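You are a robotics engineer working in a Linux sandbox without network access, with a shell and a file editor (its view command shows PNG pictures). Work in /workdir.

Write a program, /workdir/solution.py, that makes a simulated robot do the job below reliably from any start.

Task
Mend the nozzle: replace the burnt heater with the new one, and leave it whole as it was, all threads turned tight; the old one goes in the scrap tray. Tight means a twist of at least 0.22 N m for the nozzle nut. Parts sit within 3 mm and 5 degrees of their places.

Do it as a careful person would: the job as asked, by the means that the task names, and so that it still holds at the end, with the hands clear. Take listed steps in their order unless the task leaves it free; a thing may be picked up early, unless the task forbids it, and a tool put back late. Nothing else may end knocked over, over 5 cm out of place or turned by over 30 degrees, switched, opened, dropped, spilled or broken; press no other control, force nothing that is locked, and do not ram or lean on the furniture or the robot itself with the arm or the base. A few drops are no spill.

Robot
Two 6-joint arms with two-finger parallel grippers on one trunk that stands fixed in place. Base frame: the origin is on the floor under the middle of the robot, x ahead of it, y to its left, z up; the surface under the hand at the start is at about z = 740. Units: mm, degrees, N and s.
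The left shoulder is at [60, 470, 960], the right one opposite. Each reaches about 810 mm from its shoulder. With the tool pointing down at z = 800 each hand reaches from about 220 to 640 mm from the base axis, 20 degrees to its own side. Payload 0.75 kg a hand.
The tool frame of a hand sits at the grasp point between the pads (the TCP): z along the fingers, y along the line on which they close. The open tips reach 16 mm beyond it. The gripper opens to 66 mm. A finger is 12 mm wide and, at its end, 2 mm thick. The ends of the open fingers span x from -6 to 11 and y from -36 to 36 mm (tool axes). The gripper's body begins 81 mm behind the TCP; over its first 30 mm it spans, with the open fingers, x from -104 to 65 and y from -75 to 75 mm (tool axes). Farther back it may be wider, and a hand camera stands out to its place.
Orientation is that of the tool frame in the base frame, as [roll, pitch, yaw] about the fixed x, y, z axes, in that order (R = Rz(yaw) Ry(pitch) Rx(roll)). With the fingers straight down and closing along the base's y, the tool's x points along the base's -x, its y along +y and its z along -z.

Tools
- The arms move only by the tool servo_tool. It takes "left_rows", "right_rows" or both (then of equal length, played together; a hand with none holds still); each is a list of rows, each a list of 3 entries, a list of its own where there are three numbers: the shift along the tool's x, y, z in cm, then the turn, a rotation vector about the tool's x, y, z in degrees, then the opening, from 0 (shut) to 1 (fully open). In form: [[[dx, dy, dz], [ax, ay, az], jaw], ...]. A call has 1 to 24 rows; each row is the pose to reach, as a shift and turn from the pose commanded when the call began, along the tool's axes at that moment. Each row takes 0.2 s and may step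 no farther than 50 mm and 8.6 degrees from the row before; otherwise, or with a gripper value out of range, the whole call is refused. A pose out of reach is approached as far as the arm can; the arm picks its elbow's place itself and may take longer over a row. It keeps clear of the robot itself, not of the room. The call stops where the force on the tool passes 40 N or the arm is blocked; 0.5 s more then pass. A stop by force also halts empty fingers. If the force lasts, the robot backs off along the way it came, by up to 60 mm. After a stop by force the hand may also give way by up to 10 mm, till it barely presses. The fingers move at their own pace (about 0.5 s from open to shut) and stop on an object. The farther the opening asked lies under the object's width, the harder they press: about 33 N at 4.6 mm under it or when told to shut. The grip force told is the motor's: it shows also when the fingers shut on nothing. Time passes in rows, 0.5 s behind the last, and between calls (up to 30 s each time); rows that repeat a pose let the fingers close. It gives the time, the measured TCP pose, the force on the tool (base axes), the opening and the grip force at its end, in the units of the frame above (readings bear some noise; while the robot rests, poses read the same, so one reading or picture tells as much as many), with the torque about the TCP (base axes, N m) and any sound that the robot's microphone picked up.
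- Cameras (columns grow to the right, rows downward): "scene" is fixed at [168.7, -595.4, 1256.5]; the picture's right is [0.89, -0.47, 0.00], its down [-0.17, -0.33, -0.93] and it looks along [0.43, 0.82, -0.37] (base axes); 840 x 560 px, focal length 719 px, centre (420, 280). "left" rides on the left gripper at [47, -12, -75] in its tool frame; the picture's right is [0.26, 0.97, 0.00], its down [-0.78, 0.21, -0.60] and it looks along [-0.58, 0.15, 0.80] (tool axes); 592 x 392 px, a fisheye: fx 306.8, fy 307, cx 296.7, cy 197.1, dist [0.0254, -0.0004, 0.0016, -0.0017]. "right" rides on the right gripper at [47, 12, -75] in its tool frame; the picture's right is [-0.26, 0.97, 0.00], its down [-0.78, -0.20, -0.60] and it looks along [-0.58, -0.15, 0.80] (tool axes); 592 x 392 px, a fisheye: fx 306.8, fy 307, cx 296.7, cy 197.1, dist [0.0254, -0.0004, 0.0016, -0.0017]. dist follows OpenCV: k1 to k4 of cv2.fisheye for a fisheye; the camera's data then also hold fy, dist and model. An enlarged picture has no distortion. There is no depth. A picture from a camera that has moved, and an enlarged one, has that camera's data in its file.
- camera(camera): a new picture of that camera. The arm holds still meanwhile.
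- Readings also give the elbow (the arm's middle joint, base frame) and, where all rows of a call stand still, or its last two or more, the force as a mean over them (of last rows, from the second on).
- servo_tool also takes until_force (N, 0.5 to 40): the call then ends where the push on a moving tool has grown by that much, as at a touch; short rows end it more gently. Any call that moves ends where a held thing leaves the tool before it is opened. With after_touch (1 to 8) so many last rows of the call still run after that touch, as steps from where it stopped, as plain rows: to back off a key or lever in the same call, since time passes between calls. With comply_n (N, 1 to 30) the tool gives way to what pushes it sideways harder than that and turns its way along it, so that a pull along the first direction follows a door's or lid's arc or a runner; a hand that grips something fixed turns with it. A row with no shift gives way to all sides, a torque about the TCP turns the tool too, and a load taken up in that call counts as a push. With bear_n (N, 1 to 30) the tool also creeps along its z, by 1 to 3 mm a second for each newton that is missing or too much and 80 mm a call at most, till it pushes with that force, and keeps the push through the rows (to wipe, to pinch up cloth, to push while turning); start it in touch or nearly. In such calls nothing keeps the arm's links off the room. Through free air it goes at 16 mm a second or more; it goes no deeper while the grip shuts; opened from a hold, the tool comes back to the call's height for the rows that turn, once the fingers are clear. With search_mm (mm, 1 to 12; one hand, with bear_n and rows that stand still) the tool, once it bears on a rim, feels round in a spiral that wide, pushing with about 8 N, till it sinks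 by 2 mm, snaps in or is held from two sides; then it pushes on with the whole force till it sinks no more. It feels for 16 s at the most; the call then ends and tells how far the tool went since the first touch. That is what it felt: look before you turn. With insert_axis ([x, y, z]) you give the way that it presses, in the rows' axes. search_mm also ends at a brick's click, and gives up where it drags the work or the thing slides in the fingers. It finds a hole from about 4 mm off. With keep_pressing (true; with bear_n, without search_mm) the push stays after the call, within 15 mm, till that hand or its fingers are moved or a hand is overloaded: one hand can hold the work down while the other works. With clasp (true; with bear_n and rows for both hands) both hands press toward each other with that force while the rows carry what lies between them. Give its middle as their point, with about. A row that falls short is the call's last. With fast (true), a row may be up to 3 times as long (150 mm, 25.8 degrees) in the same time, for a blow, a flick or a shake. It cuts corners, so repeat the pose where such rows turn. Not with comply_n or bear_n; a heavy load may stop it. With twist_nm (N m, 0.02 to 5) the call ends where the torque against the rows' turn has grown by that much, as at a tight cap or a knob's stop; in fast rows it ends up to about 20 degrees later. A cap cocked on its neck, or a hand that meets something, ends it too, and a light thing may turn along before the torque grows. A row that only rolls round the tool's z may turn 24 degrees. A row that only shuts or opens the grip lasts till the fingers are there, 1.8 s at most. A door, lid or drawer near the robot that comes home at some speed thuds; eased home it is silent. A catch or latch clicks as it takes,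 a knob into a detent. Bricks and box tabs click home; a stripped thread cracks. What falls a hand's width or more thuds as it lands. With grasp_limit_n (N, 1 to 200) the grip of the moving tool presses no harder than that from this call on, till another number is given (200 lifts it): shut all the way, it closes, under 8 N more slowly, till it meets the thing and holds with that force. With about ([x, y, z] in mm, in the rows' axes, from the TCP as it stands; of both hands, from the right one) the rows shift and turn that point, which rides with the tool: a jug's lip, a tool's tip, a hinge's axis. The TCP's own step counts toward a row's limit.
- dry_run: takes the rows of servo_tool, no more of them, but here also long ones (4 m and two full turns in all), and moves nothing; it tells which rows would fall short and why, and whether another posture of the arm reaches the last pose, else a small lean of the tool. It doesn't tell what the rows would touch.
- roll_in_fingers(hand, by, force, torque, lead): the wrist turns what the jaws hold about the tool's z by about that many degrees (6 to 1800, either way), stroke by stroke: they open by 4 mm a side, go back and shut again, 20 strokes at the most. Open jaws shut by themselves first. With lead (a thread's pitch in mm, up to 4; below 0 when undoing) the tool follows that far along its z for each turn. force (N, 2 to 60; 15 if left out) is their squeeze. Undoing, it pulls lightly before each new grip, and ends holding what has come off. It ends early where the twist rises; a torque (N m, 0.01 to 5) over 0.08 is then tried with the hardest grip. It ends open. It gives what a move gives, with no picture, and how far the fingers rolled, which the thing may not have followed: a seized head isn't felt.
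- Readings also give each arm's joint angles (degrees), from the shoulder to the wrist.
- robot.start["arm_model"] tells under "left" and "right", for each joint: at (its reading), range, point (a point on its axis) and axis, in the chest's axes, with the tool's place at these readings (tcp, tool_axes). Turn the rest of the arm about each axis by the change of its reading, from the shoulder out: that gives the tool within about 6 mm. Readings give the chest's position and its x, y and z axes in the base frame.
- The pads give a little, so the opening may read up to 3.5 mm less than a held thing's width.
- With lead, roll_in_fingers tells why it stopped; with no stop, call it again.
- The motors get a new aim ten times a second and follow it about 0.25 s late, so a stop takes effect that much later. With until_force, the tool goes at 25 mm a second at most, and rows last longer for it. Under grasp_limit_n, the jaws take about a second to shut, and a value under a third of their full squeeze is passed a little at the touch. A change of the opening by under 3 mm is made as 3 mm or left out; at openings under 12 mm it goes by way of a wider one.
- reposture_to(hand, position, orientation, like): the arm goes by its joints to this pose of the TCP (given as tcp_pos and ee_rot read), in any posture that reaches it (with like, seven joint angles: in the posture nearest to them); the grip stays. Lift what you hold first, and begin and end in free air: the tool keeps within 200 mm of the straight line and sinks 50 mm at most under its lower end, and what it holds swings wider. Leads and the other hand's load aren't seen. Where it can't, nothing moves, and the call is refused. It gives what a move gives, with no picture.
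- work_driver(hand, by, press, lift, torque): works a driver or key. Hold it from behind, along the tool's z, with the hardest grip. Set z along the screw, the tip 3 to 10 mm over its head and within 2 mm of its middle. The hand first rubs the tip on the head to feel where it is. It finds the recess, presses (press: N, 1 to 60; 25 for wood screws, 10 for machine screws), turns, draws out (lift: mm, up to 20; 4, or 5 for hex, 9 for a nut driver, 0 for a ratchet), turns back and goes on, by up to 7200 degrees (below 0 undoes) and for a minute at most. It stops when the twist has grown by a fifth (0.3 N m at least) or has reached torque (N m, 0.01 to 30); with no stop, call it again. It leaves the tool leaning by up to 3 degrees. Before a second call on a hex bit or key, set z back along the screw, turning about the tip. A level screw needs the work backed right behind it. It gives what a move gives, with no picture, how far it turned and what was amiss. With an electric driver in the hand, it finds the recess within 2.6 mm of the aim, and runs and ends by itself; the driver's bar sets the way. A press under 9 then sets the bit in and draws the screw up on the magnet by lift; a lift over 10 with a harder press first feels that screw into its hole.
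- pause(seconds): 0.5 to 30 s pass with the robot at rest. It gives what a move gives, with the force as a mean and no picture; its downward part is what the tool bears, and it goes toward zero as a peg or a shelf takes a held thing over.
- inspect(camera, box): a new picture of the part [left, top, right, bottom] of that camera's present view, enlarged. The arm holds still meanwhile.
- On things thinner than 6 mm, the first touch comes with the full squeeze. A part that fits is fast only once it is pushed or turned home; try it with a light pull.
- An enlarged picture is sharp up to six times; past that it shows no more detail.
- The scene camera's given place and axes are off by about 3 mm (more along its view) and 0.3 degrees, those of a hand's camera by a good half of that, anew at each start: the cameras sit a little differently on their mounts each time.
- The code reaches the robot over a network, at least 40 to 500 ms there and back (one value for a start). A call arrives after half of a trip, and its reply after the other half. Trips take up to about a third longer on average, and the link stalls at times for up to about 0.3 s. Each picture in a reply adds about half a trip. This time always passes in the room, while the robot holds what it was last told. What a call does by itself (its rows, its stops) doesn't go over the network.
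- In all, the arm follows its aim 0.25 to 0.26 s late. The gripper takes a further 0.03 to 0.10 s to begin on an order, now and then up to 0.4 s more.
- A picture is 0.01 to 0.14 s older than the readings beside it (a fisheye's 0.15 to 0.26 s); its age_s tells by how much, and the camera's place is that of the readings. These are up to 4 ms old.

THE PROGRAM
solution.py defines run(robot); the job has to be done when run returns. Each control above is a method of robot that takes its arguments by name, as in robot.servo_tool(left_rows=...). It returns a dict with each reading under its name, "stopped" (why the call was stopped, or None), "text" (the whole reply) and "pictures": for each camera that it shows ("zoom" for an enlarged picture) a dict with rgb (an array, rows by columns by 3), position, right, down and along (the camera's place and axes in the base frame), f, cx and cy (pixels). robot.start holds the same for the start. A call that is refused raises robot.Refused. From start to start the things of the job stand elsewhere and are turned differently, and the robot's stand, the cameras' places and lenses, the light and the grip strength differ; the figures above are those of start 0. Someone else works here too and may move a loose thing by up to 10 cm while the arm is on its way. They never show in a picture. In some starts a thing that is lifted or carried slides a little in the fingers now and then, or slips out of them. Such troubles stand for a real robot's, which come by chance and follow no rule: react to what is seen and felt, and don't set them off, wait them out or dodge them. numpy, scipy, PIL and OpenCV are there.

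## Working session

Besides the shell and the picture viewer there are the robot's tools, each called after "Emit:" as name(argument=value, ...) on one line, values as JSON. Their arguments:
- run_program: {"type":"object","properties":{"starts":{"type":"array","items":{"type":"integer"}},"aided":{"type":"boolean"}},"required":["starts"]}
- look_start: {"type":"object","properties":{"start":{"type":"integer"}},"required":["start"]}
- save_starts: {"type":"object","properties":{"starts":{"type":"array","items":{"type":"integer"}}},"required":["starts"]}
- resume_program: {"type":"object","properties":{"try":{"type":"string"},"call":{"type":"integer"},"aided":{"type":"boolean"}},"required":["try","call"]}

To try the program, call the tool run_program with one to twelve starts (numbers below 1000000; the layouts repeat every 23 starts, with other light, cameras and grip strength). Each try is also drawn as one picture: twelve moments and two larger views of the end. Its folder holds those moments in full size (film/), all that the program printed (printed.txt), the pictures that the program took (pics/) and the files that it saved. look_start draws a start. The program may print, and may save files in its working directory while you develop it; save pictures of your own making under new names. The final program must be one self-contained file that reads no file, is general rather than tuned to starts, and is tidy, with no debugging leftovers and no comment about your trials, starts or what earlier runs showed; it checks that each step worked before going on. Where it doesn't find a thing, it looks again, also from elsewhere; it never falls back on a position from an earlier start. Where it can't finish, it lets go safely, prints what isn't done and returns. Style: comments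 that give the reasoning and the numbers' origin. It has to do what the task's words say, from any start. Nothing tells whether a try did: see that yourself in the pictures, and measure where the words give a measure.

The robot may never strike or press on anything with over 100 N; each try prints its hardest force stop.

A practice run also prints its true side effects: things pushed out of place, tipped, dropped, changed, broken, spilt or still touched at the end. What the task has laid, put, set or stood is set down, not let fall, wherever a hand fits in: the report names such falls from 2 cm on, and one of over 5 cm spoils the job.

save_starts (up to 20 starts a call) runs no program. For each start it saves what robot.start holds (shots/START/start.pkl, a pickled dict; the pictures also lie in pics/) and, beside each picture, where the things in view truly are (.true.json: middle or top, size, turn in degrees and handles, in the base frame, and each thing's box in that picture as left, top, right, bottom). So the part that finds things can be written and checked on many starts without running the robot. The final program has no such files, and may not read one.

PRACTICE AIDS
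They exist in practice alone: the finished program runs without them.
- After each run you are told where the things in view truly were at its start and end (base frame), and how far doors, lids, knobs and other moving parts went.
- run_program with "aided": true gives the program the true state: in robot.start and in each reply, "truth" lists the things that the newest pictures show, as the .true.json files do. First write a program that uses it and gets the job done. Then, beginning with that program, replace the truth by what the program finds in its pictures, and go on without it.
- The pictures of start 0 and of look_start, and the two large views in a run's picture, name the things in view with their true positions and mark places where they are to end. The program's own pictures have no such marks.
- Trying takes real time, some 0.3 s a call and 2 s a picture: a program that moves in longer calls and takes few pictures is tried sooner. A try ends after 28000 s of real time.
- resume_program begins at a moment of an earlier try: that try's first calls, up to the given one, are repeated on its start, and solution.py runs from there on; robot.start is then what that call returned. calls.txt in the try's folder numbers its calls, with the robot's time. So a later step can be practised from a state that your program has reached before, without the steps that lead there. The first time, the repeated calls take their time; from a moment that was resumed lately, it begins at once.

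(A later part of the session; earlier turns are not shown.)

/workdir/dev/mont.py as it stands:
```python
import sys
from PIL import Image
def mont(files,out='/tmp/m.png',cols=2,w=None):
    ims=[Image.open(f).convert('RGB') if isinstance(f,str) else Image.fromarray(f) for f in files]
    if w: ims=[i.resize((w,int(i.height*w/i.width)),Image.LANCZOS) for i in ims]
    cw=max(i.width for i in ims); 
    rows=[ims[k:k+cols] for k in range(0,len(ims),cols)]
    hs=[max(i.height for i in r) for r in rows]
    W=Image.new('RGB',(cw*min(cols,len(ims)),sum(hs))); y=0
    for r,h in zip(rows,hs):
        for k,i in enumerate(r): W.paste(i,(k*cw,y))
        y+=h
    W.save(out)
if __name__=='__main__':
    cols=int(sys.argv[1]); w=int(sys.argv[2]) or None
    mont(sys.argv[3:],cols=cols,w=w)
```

Emit:
run_program(starts=[20,21,22,204,205,206,209,214,217,221,224,226])

```text
start 20: the program ran to its end; ended at 1670 s after 713 calls; force stops 0; side effects: none; picture: runs/027_start20/film.png
truly, at the start (base frame, mm): insulating ring middle [540.0, 150.0, 787.0], turned -90.0 degrees; new heater middle [453.0, 108.0, 771.0], turned 4.0 degrees; cover tube middle [540.0, 150.0, 825.0], turned -90.0 degrees; copper tip middle [540.0, 150.0, 877.0], turned -90.0 degrees; nozzle nut middle [540.0, 150.0, 872.0], turned -90.0 degrees; scrap top [610.0, -90.0, 744.0], turned -90.0 degrees; geared core middle [410.0, 530.0, 780.0], turned -81.0 degrees; scrap tray middle [610.0, -90.0, 757.0], turned -90.0 degrees
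truly, at the end (base frame, mm): insulating ring middle [540.0, 150.0, 787.0], turned -90.0 degrees; cover tube middle [541.0, 150.0, 825.0], turned -89.0 degrees; copper tip middle [540.0, 150.0, 877.0], turned -85.0 degrees; nozzle nut middle [540.0, 150.0, 872.0], turned -107.0 degrees; burnt heater middle [616.0, -87.0, 775.0], turned -152.0 degrees; scrap top [610.0, -90.0, 744.0], turned -90.0 degrees
Trying again, since the left arm did not get there (stopped in row 6 (left hand): the held thing left the tool; the commanded pose is now the measured one).
Trying again, since the cover tube is not where it was.
Trying again, since the right arm did not get there (stopped in row 7 (right hand): the held thing left the tool; the commanded pose is now the measured one).
Trying again, since the cover tube is not where it was.
Trying again, since the cover tube is not where it was.
Trying again, since the cover tube is not where it was.
Trying again, since the nozzle nut is not where it was.
Done: the heater is replaced and the nut is tight.

start 21: the program ran to its end; ended at 716 s after 329 calls; force stops 0; side effects: none; picture: runs/027_start21/film.png
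truly, at the start (base frame, mm): insulating ring middle [490.0, 200.0, 787.0], turned -90.0 degrees; new heater middle [586.0, 155.0, 771.0], turned -157.0 degrees; cover tube middle [490.0, 200.0, 825.0], turned -90.0 degrees; copper tip middle [490.0, 200.0, 877.0], turned -90.0 degrees; nozzle nut middle [490.0, 200.0, 872.0], turned -90.0 degrees; scrap top [560.0, -40.0, 744.0], turned -90.0 degrees; scrap tray middle [560.0, -40.0, 757.0], turned -90.0 degrees
truly, at the end (base frame, mm): insulating ring middle [490.0, 200.0, 787.0], turned -90.0 degrees; cover tube middle [491.0, 200.0, 825.0], turned -91.0 degrees; copper tip middle [490.0, 200.0, 877.0], turned -90.0 degrees; nozzle nut middle [490.0, 200.0, 872.0], turned -108.0 degrees; burnt heater middle [550.0, -8.0, 775.0], turned -121.0 degrees; scrap top [560.0, -40.0, 744.0], turned -90.0 degrees
Done: the heater is replaced and the nut is tight.

start 22: the program ran to its end; ended at 869 s after 386 calls; force stops 0; side effects: none; picture: runs/027_start22/film.png
truly, at the start (base frame, mm): insulating ring middle [490.0, 100.0, 787.0], turned -90.0 degrees; new heater middle [408.0, 94.0, 771.0], turned 12.0 degrees; cover tube middle [490.0, 100.0, 825.0], turned -90.0 degrees; copper tip middle [490.0, 100.0, 877.0], turned -90.0 degrees; nozzle nut middle [490.0, 100.0, 872.0], turned -90.0 degrees; scrap top [560.0, -140.0, 744.0], turned -90.0 degrees; scrap tray middle [560.0, -140.0, 757.0], turned -90.0 degrees; geared core middle [360.0, 480.0, 780.0], turned -81.0 degrees
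truly, at the end (base frame, mm): insulating ring middle [490.0, 100.0, 787.0], turned -90.0 degrees; new heater middle [490.0, 100.0, 823.0], turned 18.0 degrees; cover tube middle [490.0, 100.0, 825.0], turned -72.0 degrees; copper tip middle [490.0, 100.0, 877.0], turned -91.0 degrees; nozzle nut middle [490.0, 100.0, 872.0], turned -105.0 degrees; burnt heater middle [560.0, -141.0, 775.0], turned -131.0 degrees; scrap top [560.0, -140.0, 744.0], turned -90.0 degrees; geared core middle [360.0, 480.0, 780.0], turned -81.0 degrees
Done: the heater is replaced and the nut is tight.

start 204: the program ran to its end; ended at 763 s after 336 calls; force stops 0; side effects: none; picture: runs/027_start204/film.png
truly, at the start (base frame, mm): insulating ring middle [540.0, 150.0, 787.0], turned -90.0 degrees; new heater middle [453.0, 108.0, 771.0], turned 4.0 degrees; cover tube middle [540.0, 150.0, 825.0], turned -90.0 degrees; copper tip middle [540.0, 150.0, 877.0], turned -90.0 degrees; nozzle nut middle [540.0, 150.0, 872.0], turned -90.0 degrees; scrap top [610.0, -90.0, 744.0], turned -90.0 degrees; scrap tray middle [610.0, -90.0, 757.0], turned -90.0 degrees; geared core middle [410.0, 530.0, 780.0], turned -81.0 degrees
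truly, at the end (base frame, mm): insulating ring middle [540.0, 150.0, 787.0], turned -90.0 degrees; new heater middle [540.0, 150.0, 823.0], turned 30.0 degrees; cover tube middle [541.0, 150.0, 825.0], turned -80.0 degrees; copper tip middle [540.0, 150.0, 877.0], turned -90.0 degrees; nozzle nut middle [540.0, 150.0, 872.0], turned -117.0 degrees; burnt heater middle [596.0, -90.0, 775.0], turned -133.0 degrees; scrap top [610.0, -90.0, 744.0], turned -90.0 degrees
Done: the heater is replaced and the nut is tight.

start 205: the program ran to its end; ended at 816 s after 310 calls; force stops 0; side effects: none; picture: runs/027_start205/film.png
truly, at the start (base frame, mm): insulating ring middle [490.0, 200.0, 787.0], turned -90.0 degrees; new heater middle [586.0, 155.0, 771.0], turned -157.0 degrees; cover tube middle [490.0, 200.0, 825.0], turned -90.0 degrees; copper tip middle [490.0, 200.0, 877.0], turned -90.0 degrees; nozzle nut middle [490.0, 200.0, 872.0], turned -90.0 degrees; scrap top [560.0, -40.0, 744.0], turned -90.0 degrees; scrap tray middle [560.0, -40.0, 757.0], turned -90.0 degrees
truly, at the end (base frame, mm): insulating ring middle [490.0, 200.0, 787.0], turned -90.0 degrees; cover tube middle [491.0, 200.0, 825.0], turned -91.0 degrees; copper tip middle [490.0, 200.0, 877.0], turned -91.0 degrees; nozzle nut middle [490.0, 200.0, 872.0], turned -123.0 degrees; burnt heater middle [551.0, -9.0, 775.0], turned -118.0 degrees; scrap top [560.0, -40.0, 744.0], turned -90.0 degrees
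Trying again, since the new heater is out of reach.
Done: the heater is replaced and the nut is tight.

start 206: the program ran to its end; ended at 895 s after 351 calls; force stops 0; side effects: none; picture: runs/027_start206/film.png
truly, at the start (base frame, mm): insulating ring middle [490.0, 100.0, 787.0], turned -90.0 degrees; new heater middle [408.0, 94.0, 771.0], turned 12.0 degrees; cover tube middle [490.0, 100.0, 825.0], turned -90.0 degrees; nozzle nut middle [490.0, 100.0, 872.0], turned -90.0 degrees; scrap top [560.0, -140.0, 744.0], turned -90.0 degrees; scrap tray middle [560.0, -140.0, 757.0], turned -90.0 degrees
truly, at the end (base frame, mm): insulating ring middle [490.0, 100.0, 787.0], turned -90.0 degrees; new heater middle [490.0, 100.0, 823.0], turned 34.0 degrees; cover tube middle [491.0, 100.0, 825.0], turned -86.0 degrees; copper tip middle [490.0, 100.0, 877.0], turned -90.0 degrees; nozzle nut middle [490.0, 100.0, 872.0], turned -113.0 degrees; burnt heater middle [560.0, -139.0, 775.0], turned -131.0 degrees; scrap top [560.0, -140.0, 744.0], turned -90.0 degrees; geared core middle [360.0, 480.0, 780.0], turned -81.0 degrees
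Done: the heater is replaced and the nut is tight.

start 209: the program ran to its end; ended at 846 s after 331 calls; force stops 0; side effects: none; picture: runs/027_start209/film.png
truly, at the start (base frame, mm): insulating ring middle [490.0, -100.0, 787.0], turned -90.0 degrees; new heater middle [553.0, 41.0, 771.0], turned 146.0 degrees; cover tube middle [490.0, -100.0, 825.0], turned -90.0 degrees; copper tip middle [490.0, -100.0, 877.0], turned -90.0 degrees; nozzle nut middle [490.0, -100.0, 872.0], turned -90.0 degrees; scrap top [560.0, -340.0, 744.0], turned -90.0 degrees; geared core middle [360.0, 280.0, 780.0], turned -81.0 degrees; scrap tray middle [560.0, -340.0, 757.0], turned -90.0 degrees
truly, at the end (base frame, mm): insulating ring middle [490.0, -100.0, 787.0], turned -90.0 degrees; new heater middle [490.0, -100.0, 823.0], turned 116.0 degrees; cover tube middle [490.0, -99.0, 825.0], turned -95.0 degrees; copper tip middle [490.0, -100.0, 877.0], turned -90.0 degrees; nozzle nut middle [490.0, -100.0, 872.0], turned -125.0 degrees; burnt heater middle [562.0, -337.0, 775.0], turned -120.0 degrees; scrap top [561.0, -340.0, 744.0], turned -90.0 degrees; geared core middle [360.0, 280.0, 780.0], turned -81.0 degrees
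Done: the heater is replaced and the nut is tight.

start 214: the program ran to its end; ended at 774 s after 341 calls; force stops 0; side effects: none; picture: runs/027_start214/film.png
truly, at the start (base frame, mm): insulating ring middle [490.0, -150.0, 787.0], turned -90.0 degrees; new heater middle [529.0, 98.0, 771.0], turned 47.0 degrees; cover tube middle [490.0, -150.0, 825.0], turned -90.0 degrees; copper tip middle [490.0, -150.0, 877.0], turned -90.0 degrees; nozzle nut middle [490.0, -150.0, 872.0], turned -90.0 degrees; scrap top [560.0, -390.0, 744.0], turned -90.0 degrees; geared core middle [360.0, 230.0, 780.0], turned -81.0 degrees; scrap tray middle [560.0, -390.0, 757.0], turned -90.0 degrees; tip holder middle [570.0, 220.0, 751.0], turned -90.0 degrees
truly, at the end (base frame, mm): insulating ring middle [490.0, -150.0, 787.0], turned -90.0 degrees; new heater middle [490.0, -150.0, 823.0], turned 4.0 degrees; cover tube middle [490.0, -150.0, 825.0], turned -99.0 degrees; copper tip middle [490.0, -150.0, 877.0], turned -89.0 degrees; nozzle nut middle [490.0, -150.0, 872.0], turned -112.0 degrees; burnt heater middle [563.0, -391.0, 775.0], turned -123.0 degrees; scrap top [561.0, -390.0, 744.0], turned -90.0 degrees; geared core middle [360.0, 230.0, 780.0], turned -81.0 degrees
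Trying again, since the right arm did not get there (stopped in row 17 (right hand): the held thing left the tool; the commanded pose is now the measured one).
Done: the heater is replaced and the nut is tight.

start 217: the program ran to its end; ended at 841 s after 347 calls; force stops 0; side effects: none; picture: runs/027_start217/film.png
truly, at the start (base frame, mm): insulating ring middle [540.0, 150.0, 787.0], turned -90.0 degrees; new heater middle [447.0, 72.0, 771.0], turned -127.0 degrees; cover tube middle [540.0, 150.0, 825.0], turned -90.0 degrees; copper tip middle [540.0, 150.0, 877.0], turned -90.0 degrees; nozzle nut middle [540.0, 150.0, 872.0], turned -90.0 degrees; scrap top [610.0, -90.0, 744.0], turned -90.0 degrees; geared core middle [410.0, 530.0, 780.0], turned -81.0 degrees; scrap tray middle [610.0, -90.0, 757.0], turned -90.0 degrees
truly, at the end (base frame, mm): insulating ring middle [540.0, 150.0, 787.0], turned -90.0 degrees; cover tube middle [541.0, 150.0, 825.0], turned -86.0 degrees; copper tip middle [540.0, 150.0, 877.0], turned -90.0 degrees; nozzle nut middle [540.0, 150.0, 872.0], turned -92.0 degrees; burnt heater middle [596.0, -88.0, 775.0], turned -129.0 degrees; scrap top [610.0, -90.0, 744.0], turned -90.0 degrees
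Trying again, since the nozzle nut has slid to the fingers' ends.
Done: the heater is replaced and the nut is tight.

start 221: the program ran to its end; ended at 1189 s after 476 calls; force stops 0; side effects: none; picture: runs/027_start221/film.png
truly, at the start (base frame, mm): insulating ring middle [490.0, 100.0, 787.0], turned -90.0 degrees; new heater middle [322.0, 102.0, 771.0], turned -42.0 degrees; cover tube middle [490.0, 100.0, 825.0], turned -90.0 degrees; copper tip middle [490.0, 100.0, 877.0], turned -90.0 degrees; nozzle nut middle [490.0, 100.0, 872.0], turned -90.0 degrees; scrap top [560.0, -140.0, 744.0], turned -90.0 degrees; scrap tray middle [560.0, -140.0, 757.0], turned -90.0 degrees; geared core middle [360.0, 480.0, 780.0], turned -81.0 degrees
truly, at the end (base frame, mm): insulating ring middle [490.0, 100.0, 787.0], turned -90.0 degrees; new heater middle [490.0, 100.0, 823.0], turned -26.0 degrees; cover tube middle [491.0, 100.0, 825.0], turned 55.0 degrees; copper tip middle [490.0, 100.0, 877.0], turned -90.0 degrees; nozzle nut middle [490.0, 100.0, 872.0], turned -101.0 degrees; burnt heater middle [565.0, -137.0, 775.0], turned -135.0 degrees; scrap top [561.0, -140.0, 744.0], turned -90.0 degrees; geared core middle [360.0, 480.0, 780.0], turned -81.0 degrees
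Trying again, since the left arm did not get there (stopped in row 19 (left hand): the held thing left the tool; the commanded pose is now the measured one).
Done: the heater is replaced and the nut is tight.

start 224: the program ran to its end; ended at 809 s after 341 calls; force stops 0; side effects: none; picture: runs/027_start224/film.png
truly, at the start (base frame, mm): insulating ring middle [490.0, -100.0, 787.0], turned -90.0 degrees; new heater middle [617.0, 81.0, 771.0], turned 119.0 degrees; cover tube middle [490.0, -100.0, 825.0], turned -90.0 degrees; copper tip middle [490.0, -100.0, 877.0], turned -90.0 degrees; nozzle nut middle [490.0, -100.0, 872.0], turned -90.0 degrees; scrap top [560.0, -340.0, 744.0], turned -90.0 degrees; geared core middle [360.0, 280.0, 780.0], turned -81.0 degrees
truly, at the end (base frame, mm): insulating ring middle [490.0, -100.0, 787.0], turned -90.0 degrees; new heater middle [490.0, -100.0, 823.0], turned 25.0 degrees; cover tube middle [491.0, -100.0, 825.0], turned -94.0 degrees; copper tip middle [490.0, -100.0, 877.0], turned -88.0 degrees; nozzle nut middle [490.0, -100.0, 872.0], turned -126.0 degrees; burnt heater middle [565.0, -338.0, 775.0], turned -119.0 degrees; scrap top [561.0, -340.0, 744.0], turned -90.0 degrees; geared core middle [360.0, 280.0, 780.0], turned -81.0 degrees
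Done: the heater is replaced and the nut is tight.

start 226: the program ran to its end; ended at 782 s after 286 calls; force stops 0; side effects: none; picture: runs/027_start226/film.png
truly, at the start (base frame, mm): insulating ring middle [490.0, 200.0, 787.0], turned -90.0 degrees; new heater middle [587.0, 114.0, 771.0], turned 99.0 degrees; cover tube middle [490.0, 200.0, 825.0], turned -90.0 degrees; copper tip middle [490.0, 200.0, 877.0], turned -90.0 degrees; nozzle nut middle [490.0, 200.0, 872.0], turned -90.0 degrees; scrap top [560.0, -40.0, 744.0], turned -90.0 degrees; scrap tray middle [560.0, -40.0, 757.0], turned -90.0 degrees; geared core middle [360.0, 580.0, 780.0], turned -81.0 degrees
truly, at the end (base frame, mm): insulating ring middle [490.0, 200.0, 787.0], turned -90.0 degrees; cover tube middle [491.0, 200.0, 825.0], turned -89.0 degrees; copper tip middle [490.0, 200.0, 877.0], turned -90.0 degrees; nozzle nut middle [490.0, 200.0, 872.0], turned -168.0 degrees; burnt heater middle [565.0, -10.0, 775.0], turned -133.0 degrees; scrap top [560.0, -40.0, 744.0], turned -90.0 degrees
Done: the heater is replaced and the nut is tight.
```

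View /workdir/runs/027_start20/film.png

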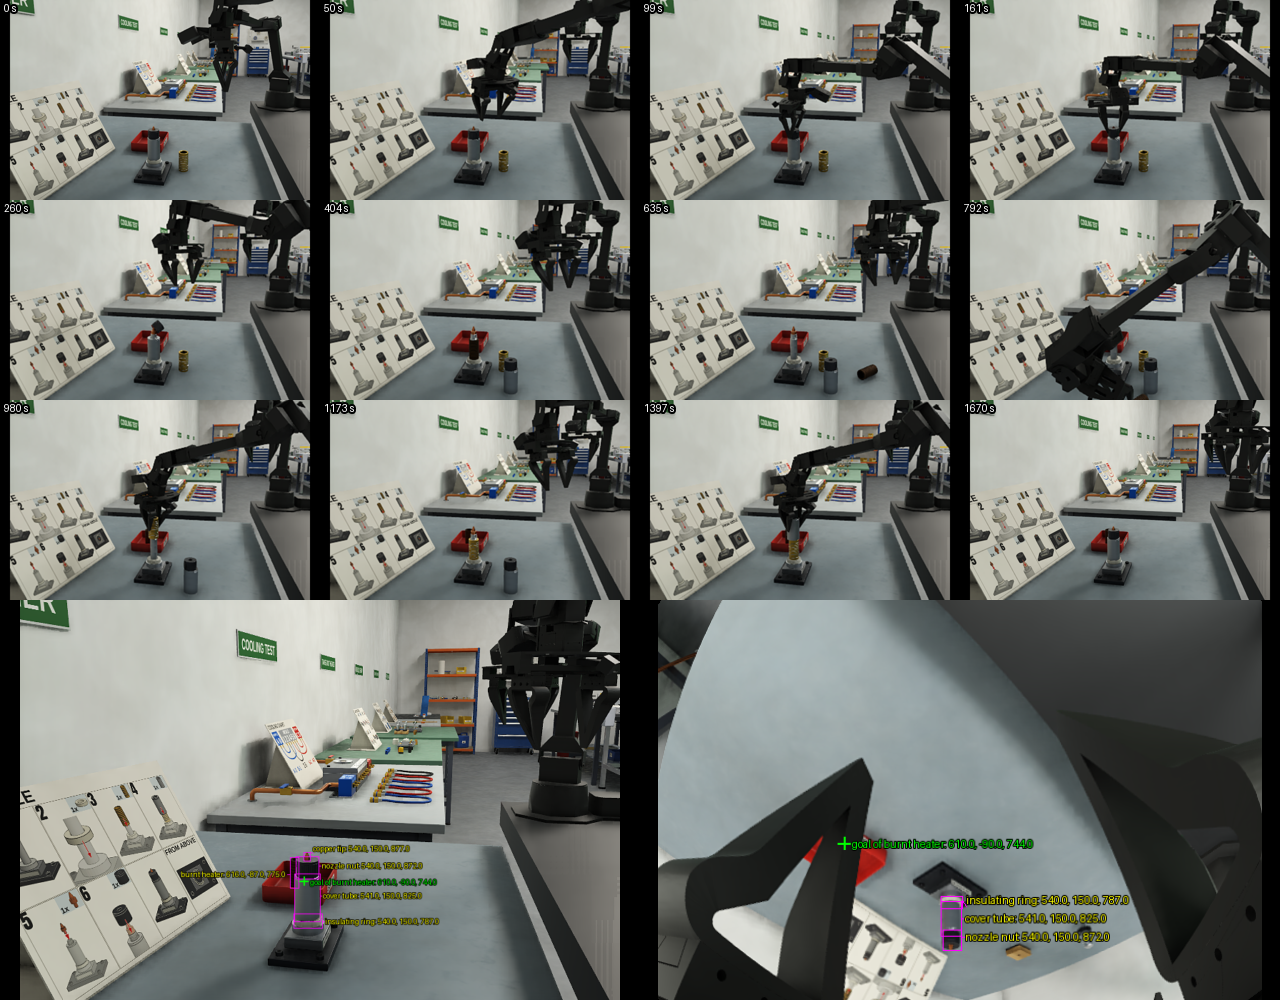

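```bash
cd /workdir; ls runs/027_start20 runs/027_start205; head -5 runs/027_start20/calls.txt | cut -c1-250; ls runs/027_start20/pics | wc -l
```

```text
runs/027_start20:
calls.txt
film
film.png
pics
printed.txt
solution.py

runs/027_start205:
calls.txt
film
film.png
pics
printed.txt
solution.py
1 0.8 s reposture_to
2 6.3 s servo_tool
3 7.1 s reposture_to
4 12.6 s servo_tool
5 13.8 s servo_tool
702
```

```bash
cd /workdir/runs/027_start20; ls film; awk '$2>235 && $2<420' calls.txt | cut -c1-60 | awk '{printf "%s %s %s; ", $1,$2,$4}'; echo; ls pics | head -20 | tr '\n' ' '; ls pics/*.png | wc -l
```

```text
00_0s.png
01_50s.png
02_99s.png
03_161s.png
04_260s.png
05_404s.png
06_635s.png
07_792s.png
08_980s.png
09_1173s.png
10_1397s.png
11_1670s.png
100 235.6 inspect; 101 237.4 inspect; 102 240.1 inspect; 103 245.8 servo_tool; 104 246.0 camera; 105 246.3 inspect; 106 249.3 inspect; 107 252.3 inspect; 108 254.2 inspect; 109 255.2 inspect; 110 256.5 inspect; 111 260.1 inspect; 112 262.2 inspect; 113 264.0 inspect; 114 268.3 servo_tool; 115 268.5 camera; 116 268.8 inspect; 117 272.4 inspect; 118 276.2 inspect; 119 278.6 inspect; 120 281.4 inspect; 121 287.0 servo_tool; 122 287.1 camera; 123 287.5 inspect; 124 289.6 inspect; 125 292.4 inspect; 126 293.0 inspect; 127 294.9 inspect; 128 296.6 inspect; 129 298.9 inspect; 130 302.0 inspect; 131 306.1 inspect; 132 308.4 inspect; 133 313.1 inspect; 134 314.6 inspect; 135 317.8 inspect; 136 320.7 inspect; 137 325.5 servo_tool; 138 325.7 camera; 139 330.3 servo_tool; 140 330.4 inspect; 141 337.8 servo_tool; 142 339.7 servo_tool; 143 341.3 servo_tool; 144 343.0 servo_tool; 145 344.8 servo_tool; 146 346.5 servo_tool; 147 348.1 servo_tool; 148 349.6 servo_tool; 149 351.6 servo_tool; 150 355.0 servo_tool; 151 355.2 inspect; 152 357.9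 servo_tool; 153 363.2 servo_tool; 154 363.4 inspect; 155 367.4 servo_tool; 156 369.4 servo_tool; 157 370.3 servo_tool; 158 371.6 servo_tool; 159 374.0 servo_tool; 160 375.2 servo_tool; 161 375.4 inspect; 162 382.6 servo_tool; 163 382.7 camera; 164 383.1 inspect; 165 384.8 inspect; 166 387.1 inspect; 167 389.1 inspect; 168 391.0 inspect; 169 394.0 inspect; 170 398.0 inspect; 171 401.8 inspect; 172 403.9 inspect; 173 405.4 inspect; 174 407.3 inspect; 175 411.1 inspect; 176 413.0 inspect; 
000_left.json 000_left.png 000_right.json 000_right.png 000_scene.json 000_scene.png 008_scene.json 008_scene.png 009_scene.json 009_scene.png 010_zoom.json 010_zoom.png 011_zoom.json 011_zoom.png 012_scene.json 012_scene.png 013_zoom.json 013_zoom.png 014_zoom.json 014_zoom.png 351
```

```bash
cd /workdir/runs/027_start20; ls pics/*.png | sed 's/pics\///' | awk -F_ '$1>=70 && $1<=165' | tr '\n' ' '; cd pics; python3 /workdir/dev/mont.py 6 260 $(ls *.png | awk -F_ '$1>=76 && $1<=165' | head -60)
```

```text
091_zoom.png 092_zoom.png 095_left.png 098_zoom.png 104_zoom.png 113_zoom.png 114_zoom.png 117_left.png 118_zoom.png 119_zoom.png 120_zoom.png 121_zoom.png 122_zoom.png 123_zoom.png 125_zoom.png 126_zoom.png 127_zoom.png 128_zoom.png 129_zoom.png 132_left.png 133_zoom.png 134_zoom.png 135_zoom.png 136_zoom.png 137_zoom.png 138_zoom.png 139_zoom.png 141_zoom.png 142_zoom.png 144_left.png 145_zoom.png 146_zoom.png 147_zoom.png 149_zoom.png 150_zoom.png 152_scene.png 153_zoom.png 154_zoom.png 155_zoom.png 156_zoom.png 157_zoom.png 158_zoom.png 159_zoom.png 160_zoom.png 161_zoom.png 163_zoom.png 164_zoom.png 165_zoom.png 
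```

View /tmp/m.png

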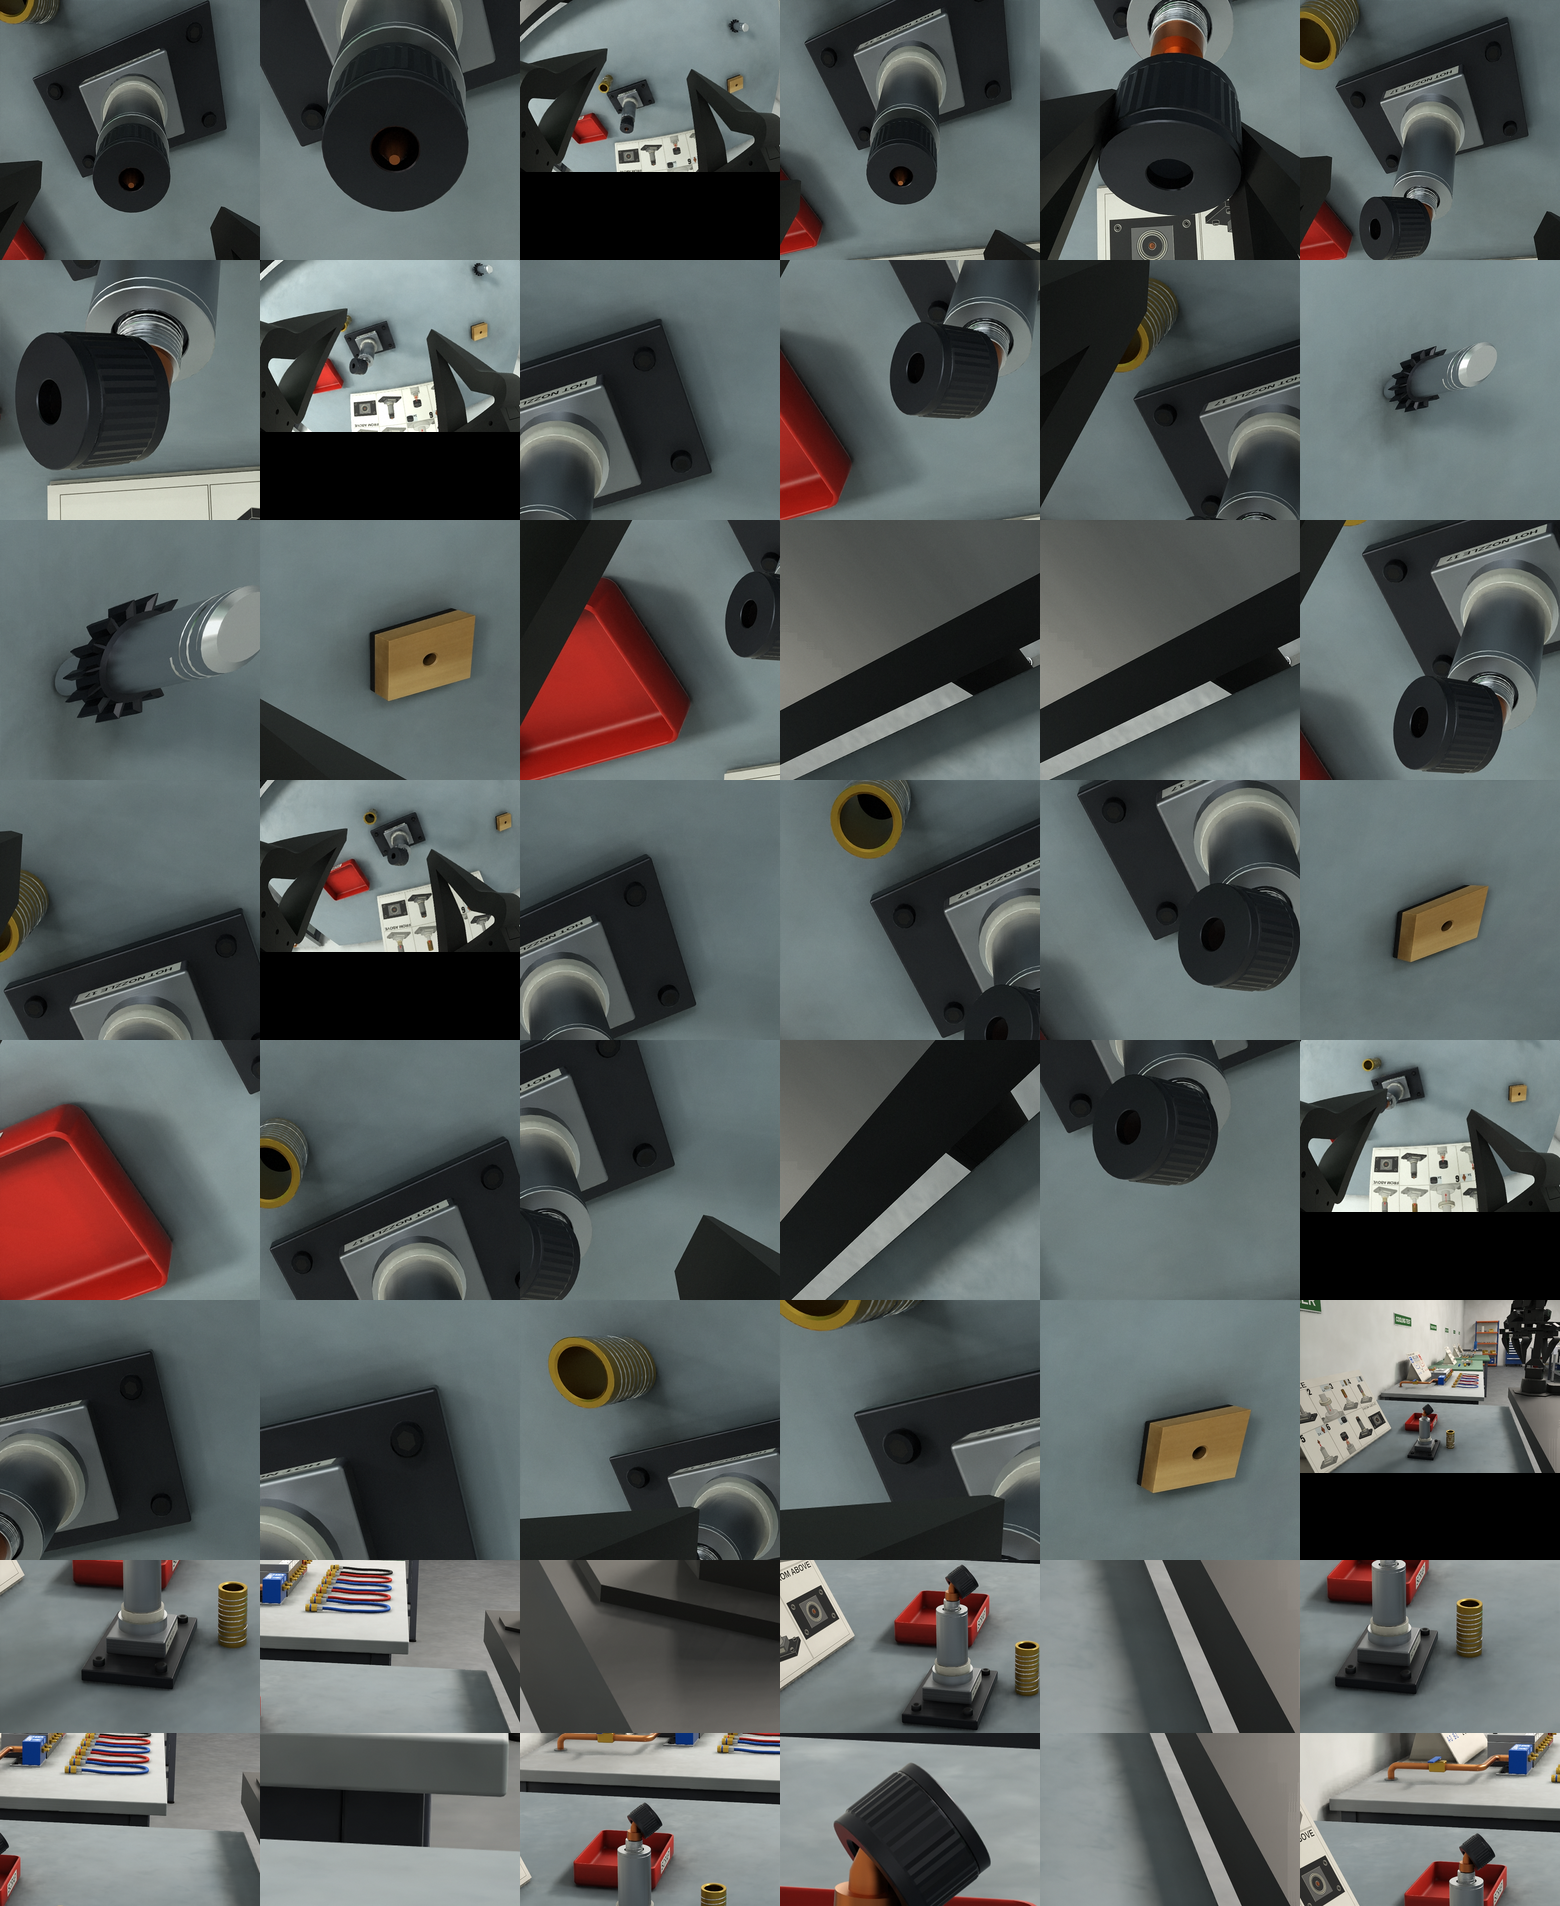

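```bash
cd /workdir/runs/027_start20/pics; ls *.png | awk -F_ '$1>165 && $1<=235' | tr '\n' ' '; python3 /workdir/dev/mont.py 8 170 $(ls *.png | awk -F_ '$1>165 && $1<=222' | head -40)
```

```text
166_zoom.png 167_zoom.png 170_left.png 172_zoom.png 184_zoom.png 188_zoom.png 195_zoom.png 198_left.png 199_zoom.png 200_zoom.png 201_zoom.png 202_zoom.png 203_zoom.png 204_zoom.png 205_zoom.png 206_zoom.png 207_zoom.png 209_zoom.png 210_zoom.png 211_zoom.png 212_zoom.png 214_left.png 215_zoom.png 216_zoom.png 217_zoom.png 219_zoom.png 220_zoom.png 221_zoom.png 222_zoom.png 223_zoom.png 224_zoom.png 225_zoom.png 226_zoom.png 227_zoom.png 228_zoom.png 231_left.png 232_zoom.png 233_zoom.png 234_zoom.png 235_zoom.png 
```

View /tmp/m.png

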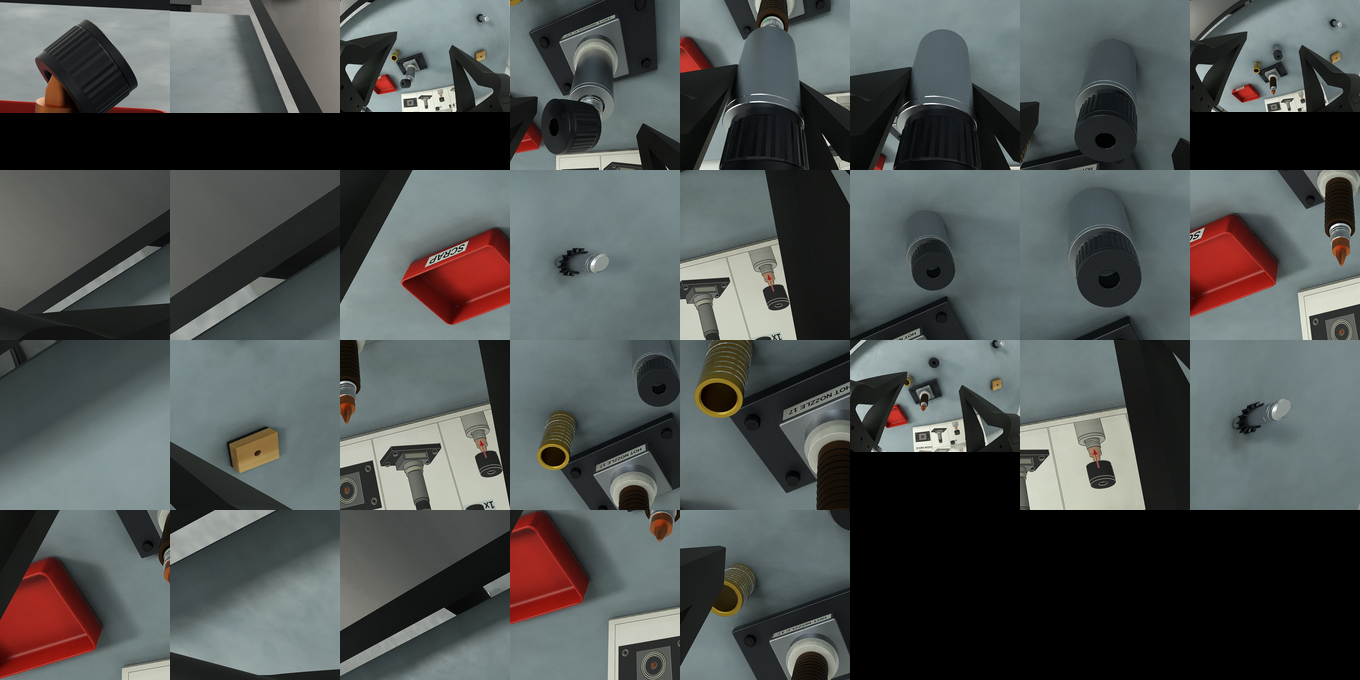

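```bash
cd /workdir; cat dev/off.py; sed '/^def loadpic/,$d' dev/dbg.py; ls dev; cat dev/e13.py
```

```text
"""offline harness"""
import glob, pickle, json, sys
src = ''.join(open(f).read() for f in sorted(glob.glob('/workdir/src/[a-z]_*.py')))
def note(*a): print('NOTE', *a)
exec(compile(src, 'sol', 'exec'))
exec(open('/workdir/dev/dbg.py').read())
np.set_printoptions(precision=2, suppress=True, linewidth=200)
class Fake:
    class Refused(Exception): pass
    def __init__(s, n): s.start = pickle.load(open(f'/workdir/shots/{n}/start.pkl', 'rb'))
def mkjob(n, nozzle, yaw=0):
    job = Job(Fake(n)); job.base = Pose([*nozzle, TABLE], turn(Z, yaw)); job.arm = job.nearest_arm(job.base.p)
    job.loose[TRAY] = standing(TRAY, job.base.p + [70, -240, 0])
    return job
def draw(v,bodies,scale=1):
    im=v.rgb.copy(); im[v.blind>0]=(im[v.blind>0]*0.7+np.array([0,0,70])).astype(np.uint8)
    im=cv2.resize(im,None,fx=scale,fy=scale,interpolation=cv2.INTER_CUBIC)
    for k,b in enumerate(bodies):
        if b is None: continue
        P,T,W=b.shape.outline(b.pose.inverse()(v.pose.p),max(1.5,7/scale/v.scale(b.middle))); U=v.project(b.pose(P))
        for u in U[v.shows(U)]:
            cv2.circle(im,tuple(int(x) for x in ((u+.5)*scale-.5)*16),13,[(0,255,0),(255,0,255),(0,255,255),(255,255,0)][k%4],-1,cv2.LINE_AA,4)
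    return im
build.sh
bundle.py
cmap.py
dbg.py
e1.py
e10.py
e11.py
e12.py
e13.py
e14.py
e2.py
e3.py
e4.py
e5.py
e6.py
e7.py
e8.py
e9.py
hooks.py
kin.py
l.sh
lagfit.py
lib0.py
lib1.py
lint.py
mont.py
off.py
refit.py
s.sh
slides.py
vis0.py


# random mishaps in the whole job
_C = dict(rng=None, plan=None, left=4, k=0)
_take = Handling.take
def take(self, body, grip, line):
    if _C['rng'] is None: _C['rng'] = np.random.default_rng(int(np.asarray(self.robot.start['pictures']['scene']['rgb']).astype(np.int64).sum()))
    rng = _C['rng']; _C['plan'] = None; _C['k'] = 0
    if _C['left'] and is_upright(body) and rng.random() < 0.55:
        _C['left'] -= 1
        _C['plan'] = ('slide', rng.uniform(0.5, 0.95)) if rng.random() < 0.3 else ('drop', rng.choice([1, 1, 2, 2, 2, 2, 3, 4]), rng.uniform(0.1, 1))
    _C['job'] = self
    _take(self, body, grip, line)
Handling.take = take
_send = Arm.send
def send(self, commands):
    plan = _C['plan']
    if plan and self.holds() and self.jaw == 0 and len(commands) > 1:
        k = _C['k']; _C['k'] += 1; shape = self.held.shape
        if plan[0] == 'slide':
            _C['plan'] = None; by = plan[1] * (shape.height - GRIP_HEIGHT[shape] + 15)
            note('INJECT slide', shape.name, by)
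            self.set_jaw(2 * shape.radius + 6); self.move(self.pose.shifted(by * Z), pace=8); self.set_jaw(0)
            return
        if k == plan[1]:
            _C['plan'] = None
            _send(self, commands[:max(1, int(plan[2] * len(commands)))])
            note('INJECT drop', shape.name, self.load().pose.p - _C['job'].base.p)
            self.set_jaw(2 * shape.radius + 8); self.set_jaw(0)
            raise Trouble('injected')
    _send(self, commands)
Arm.send = send
```

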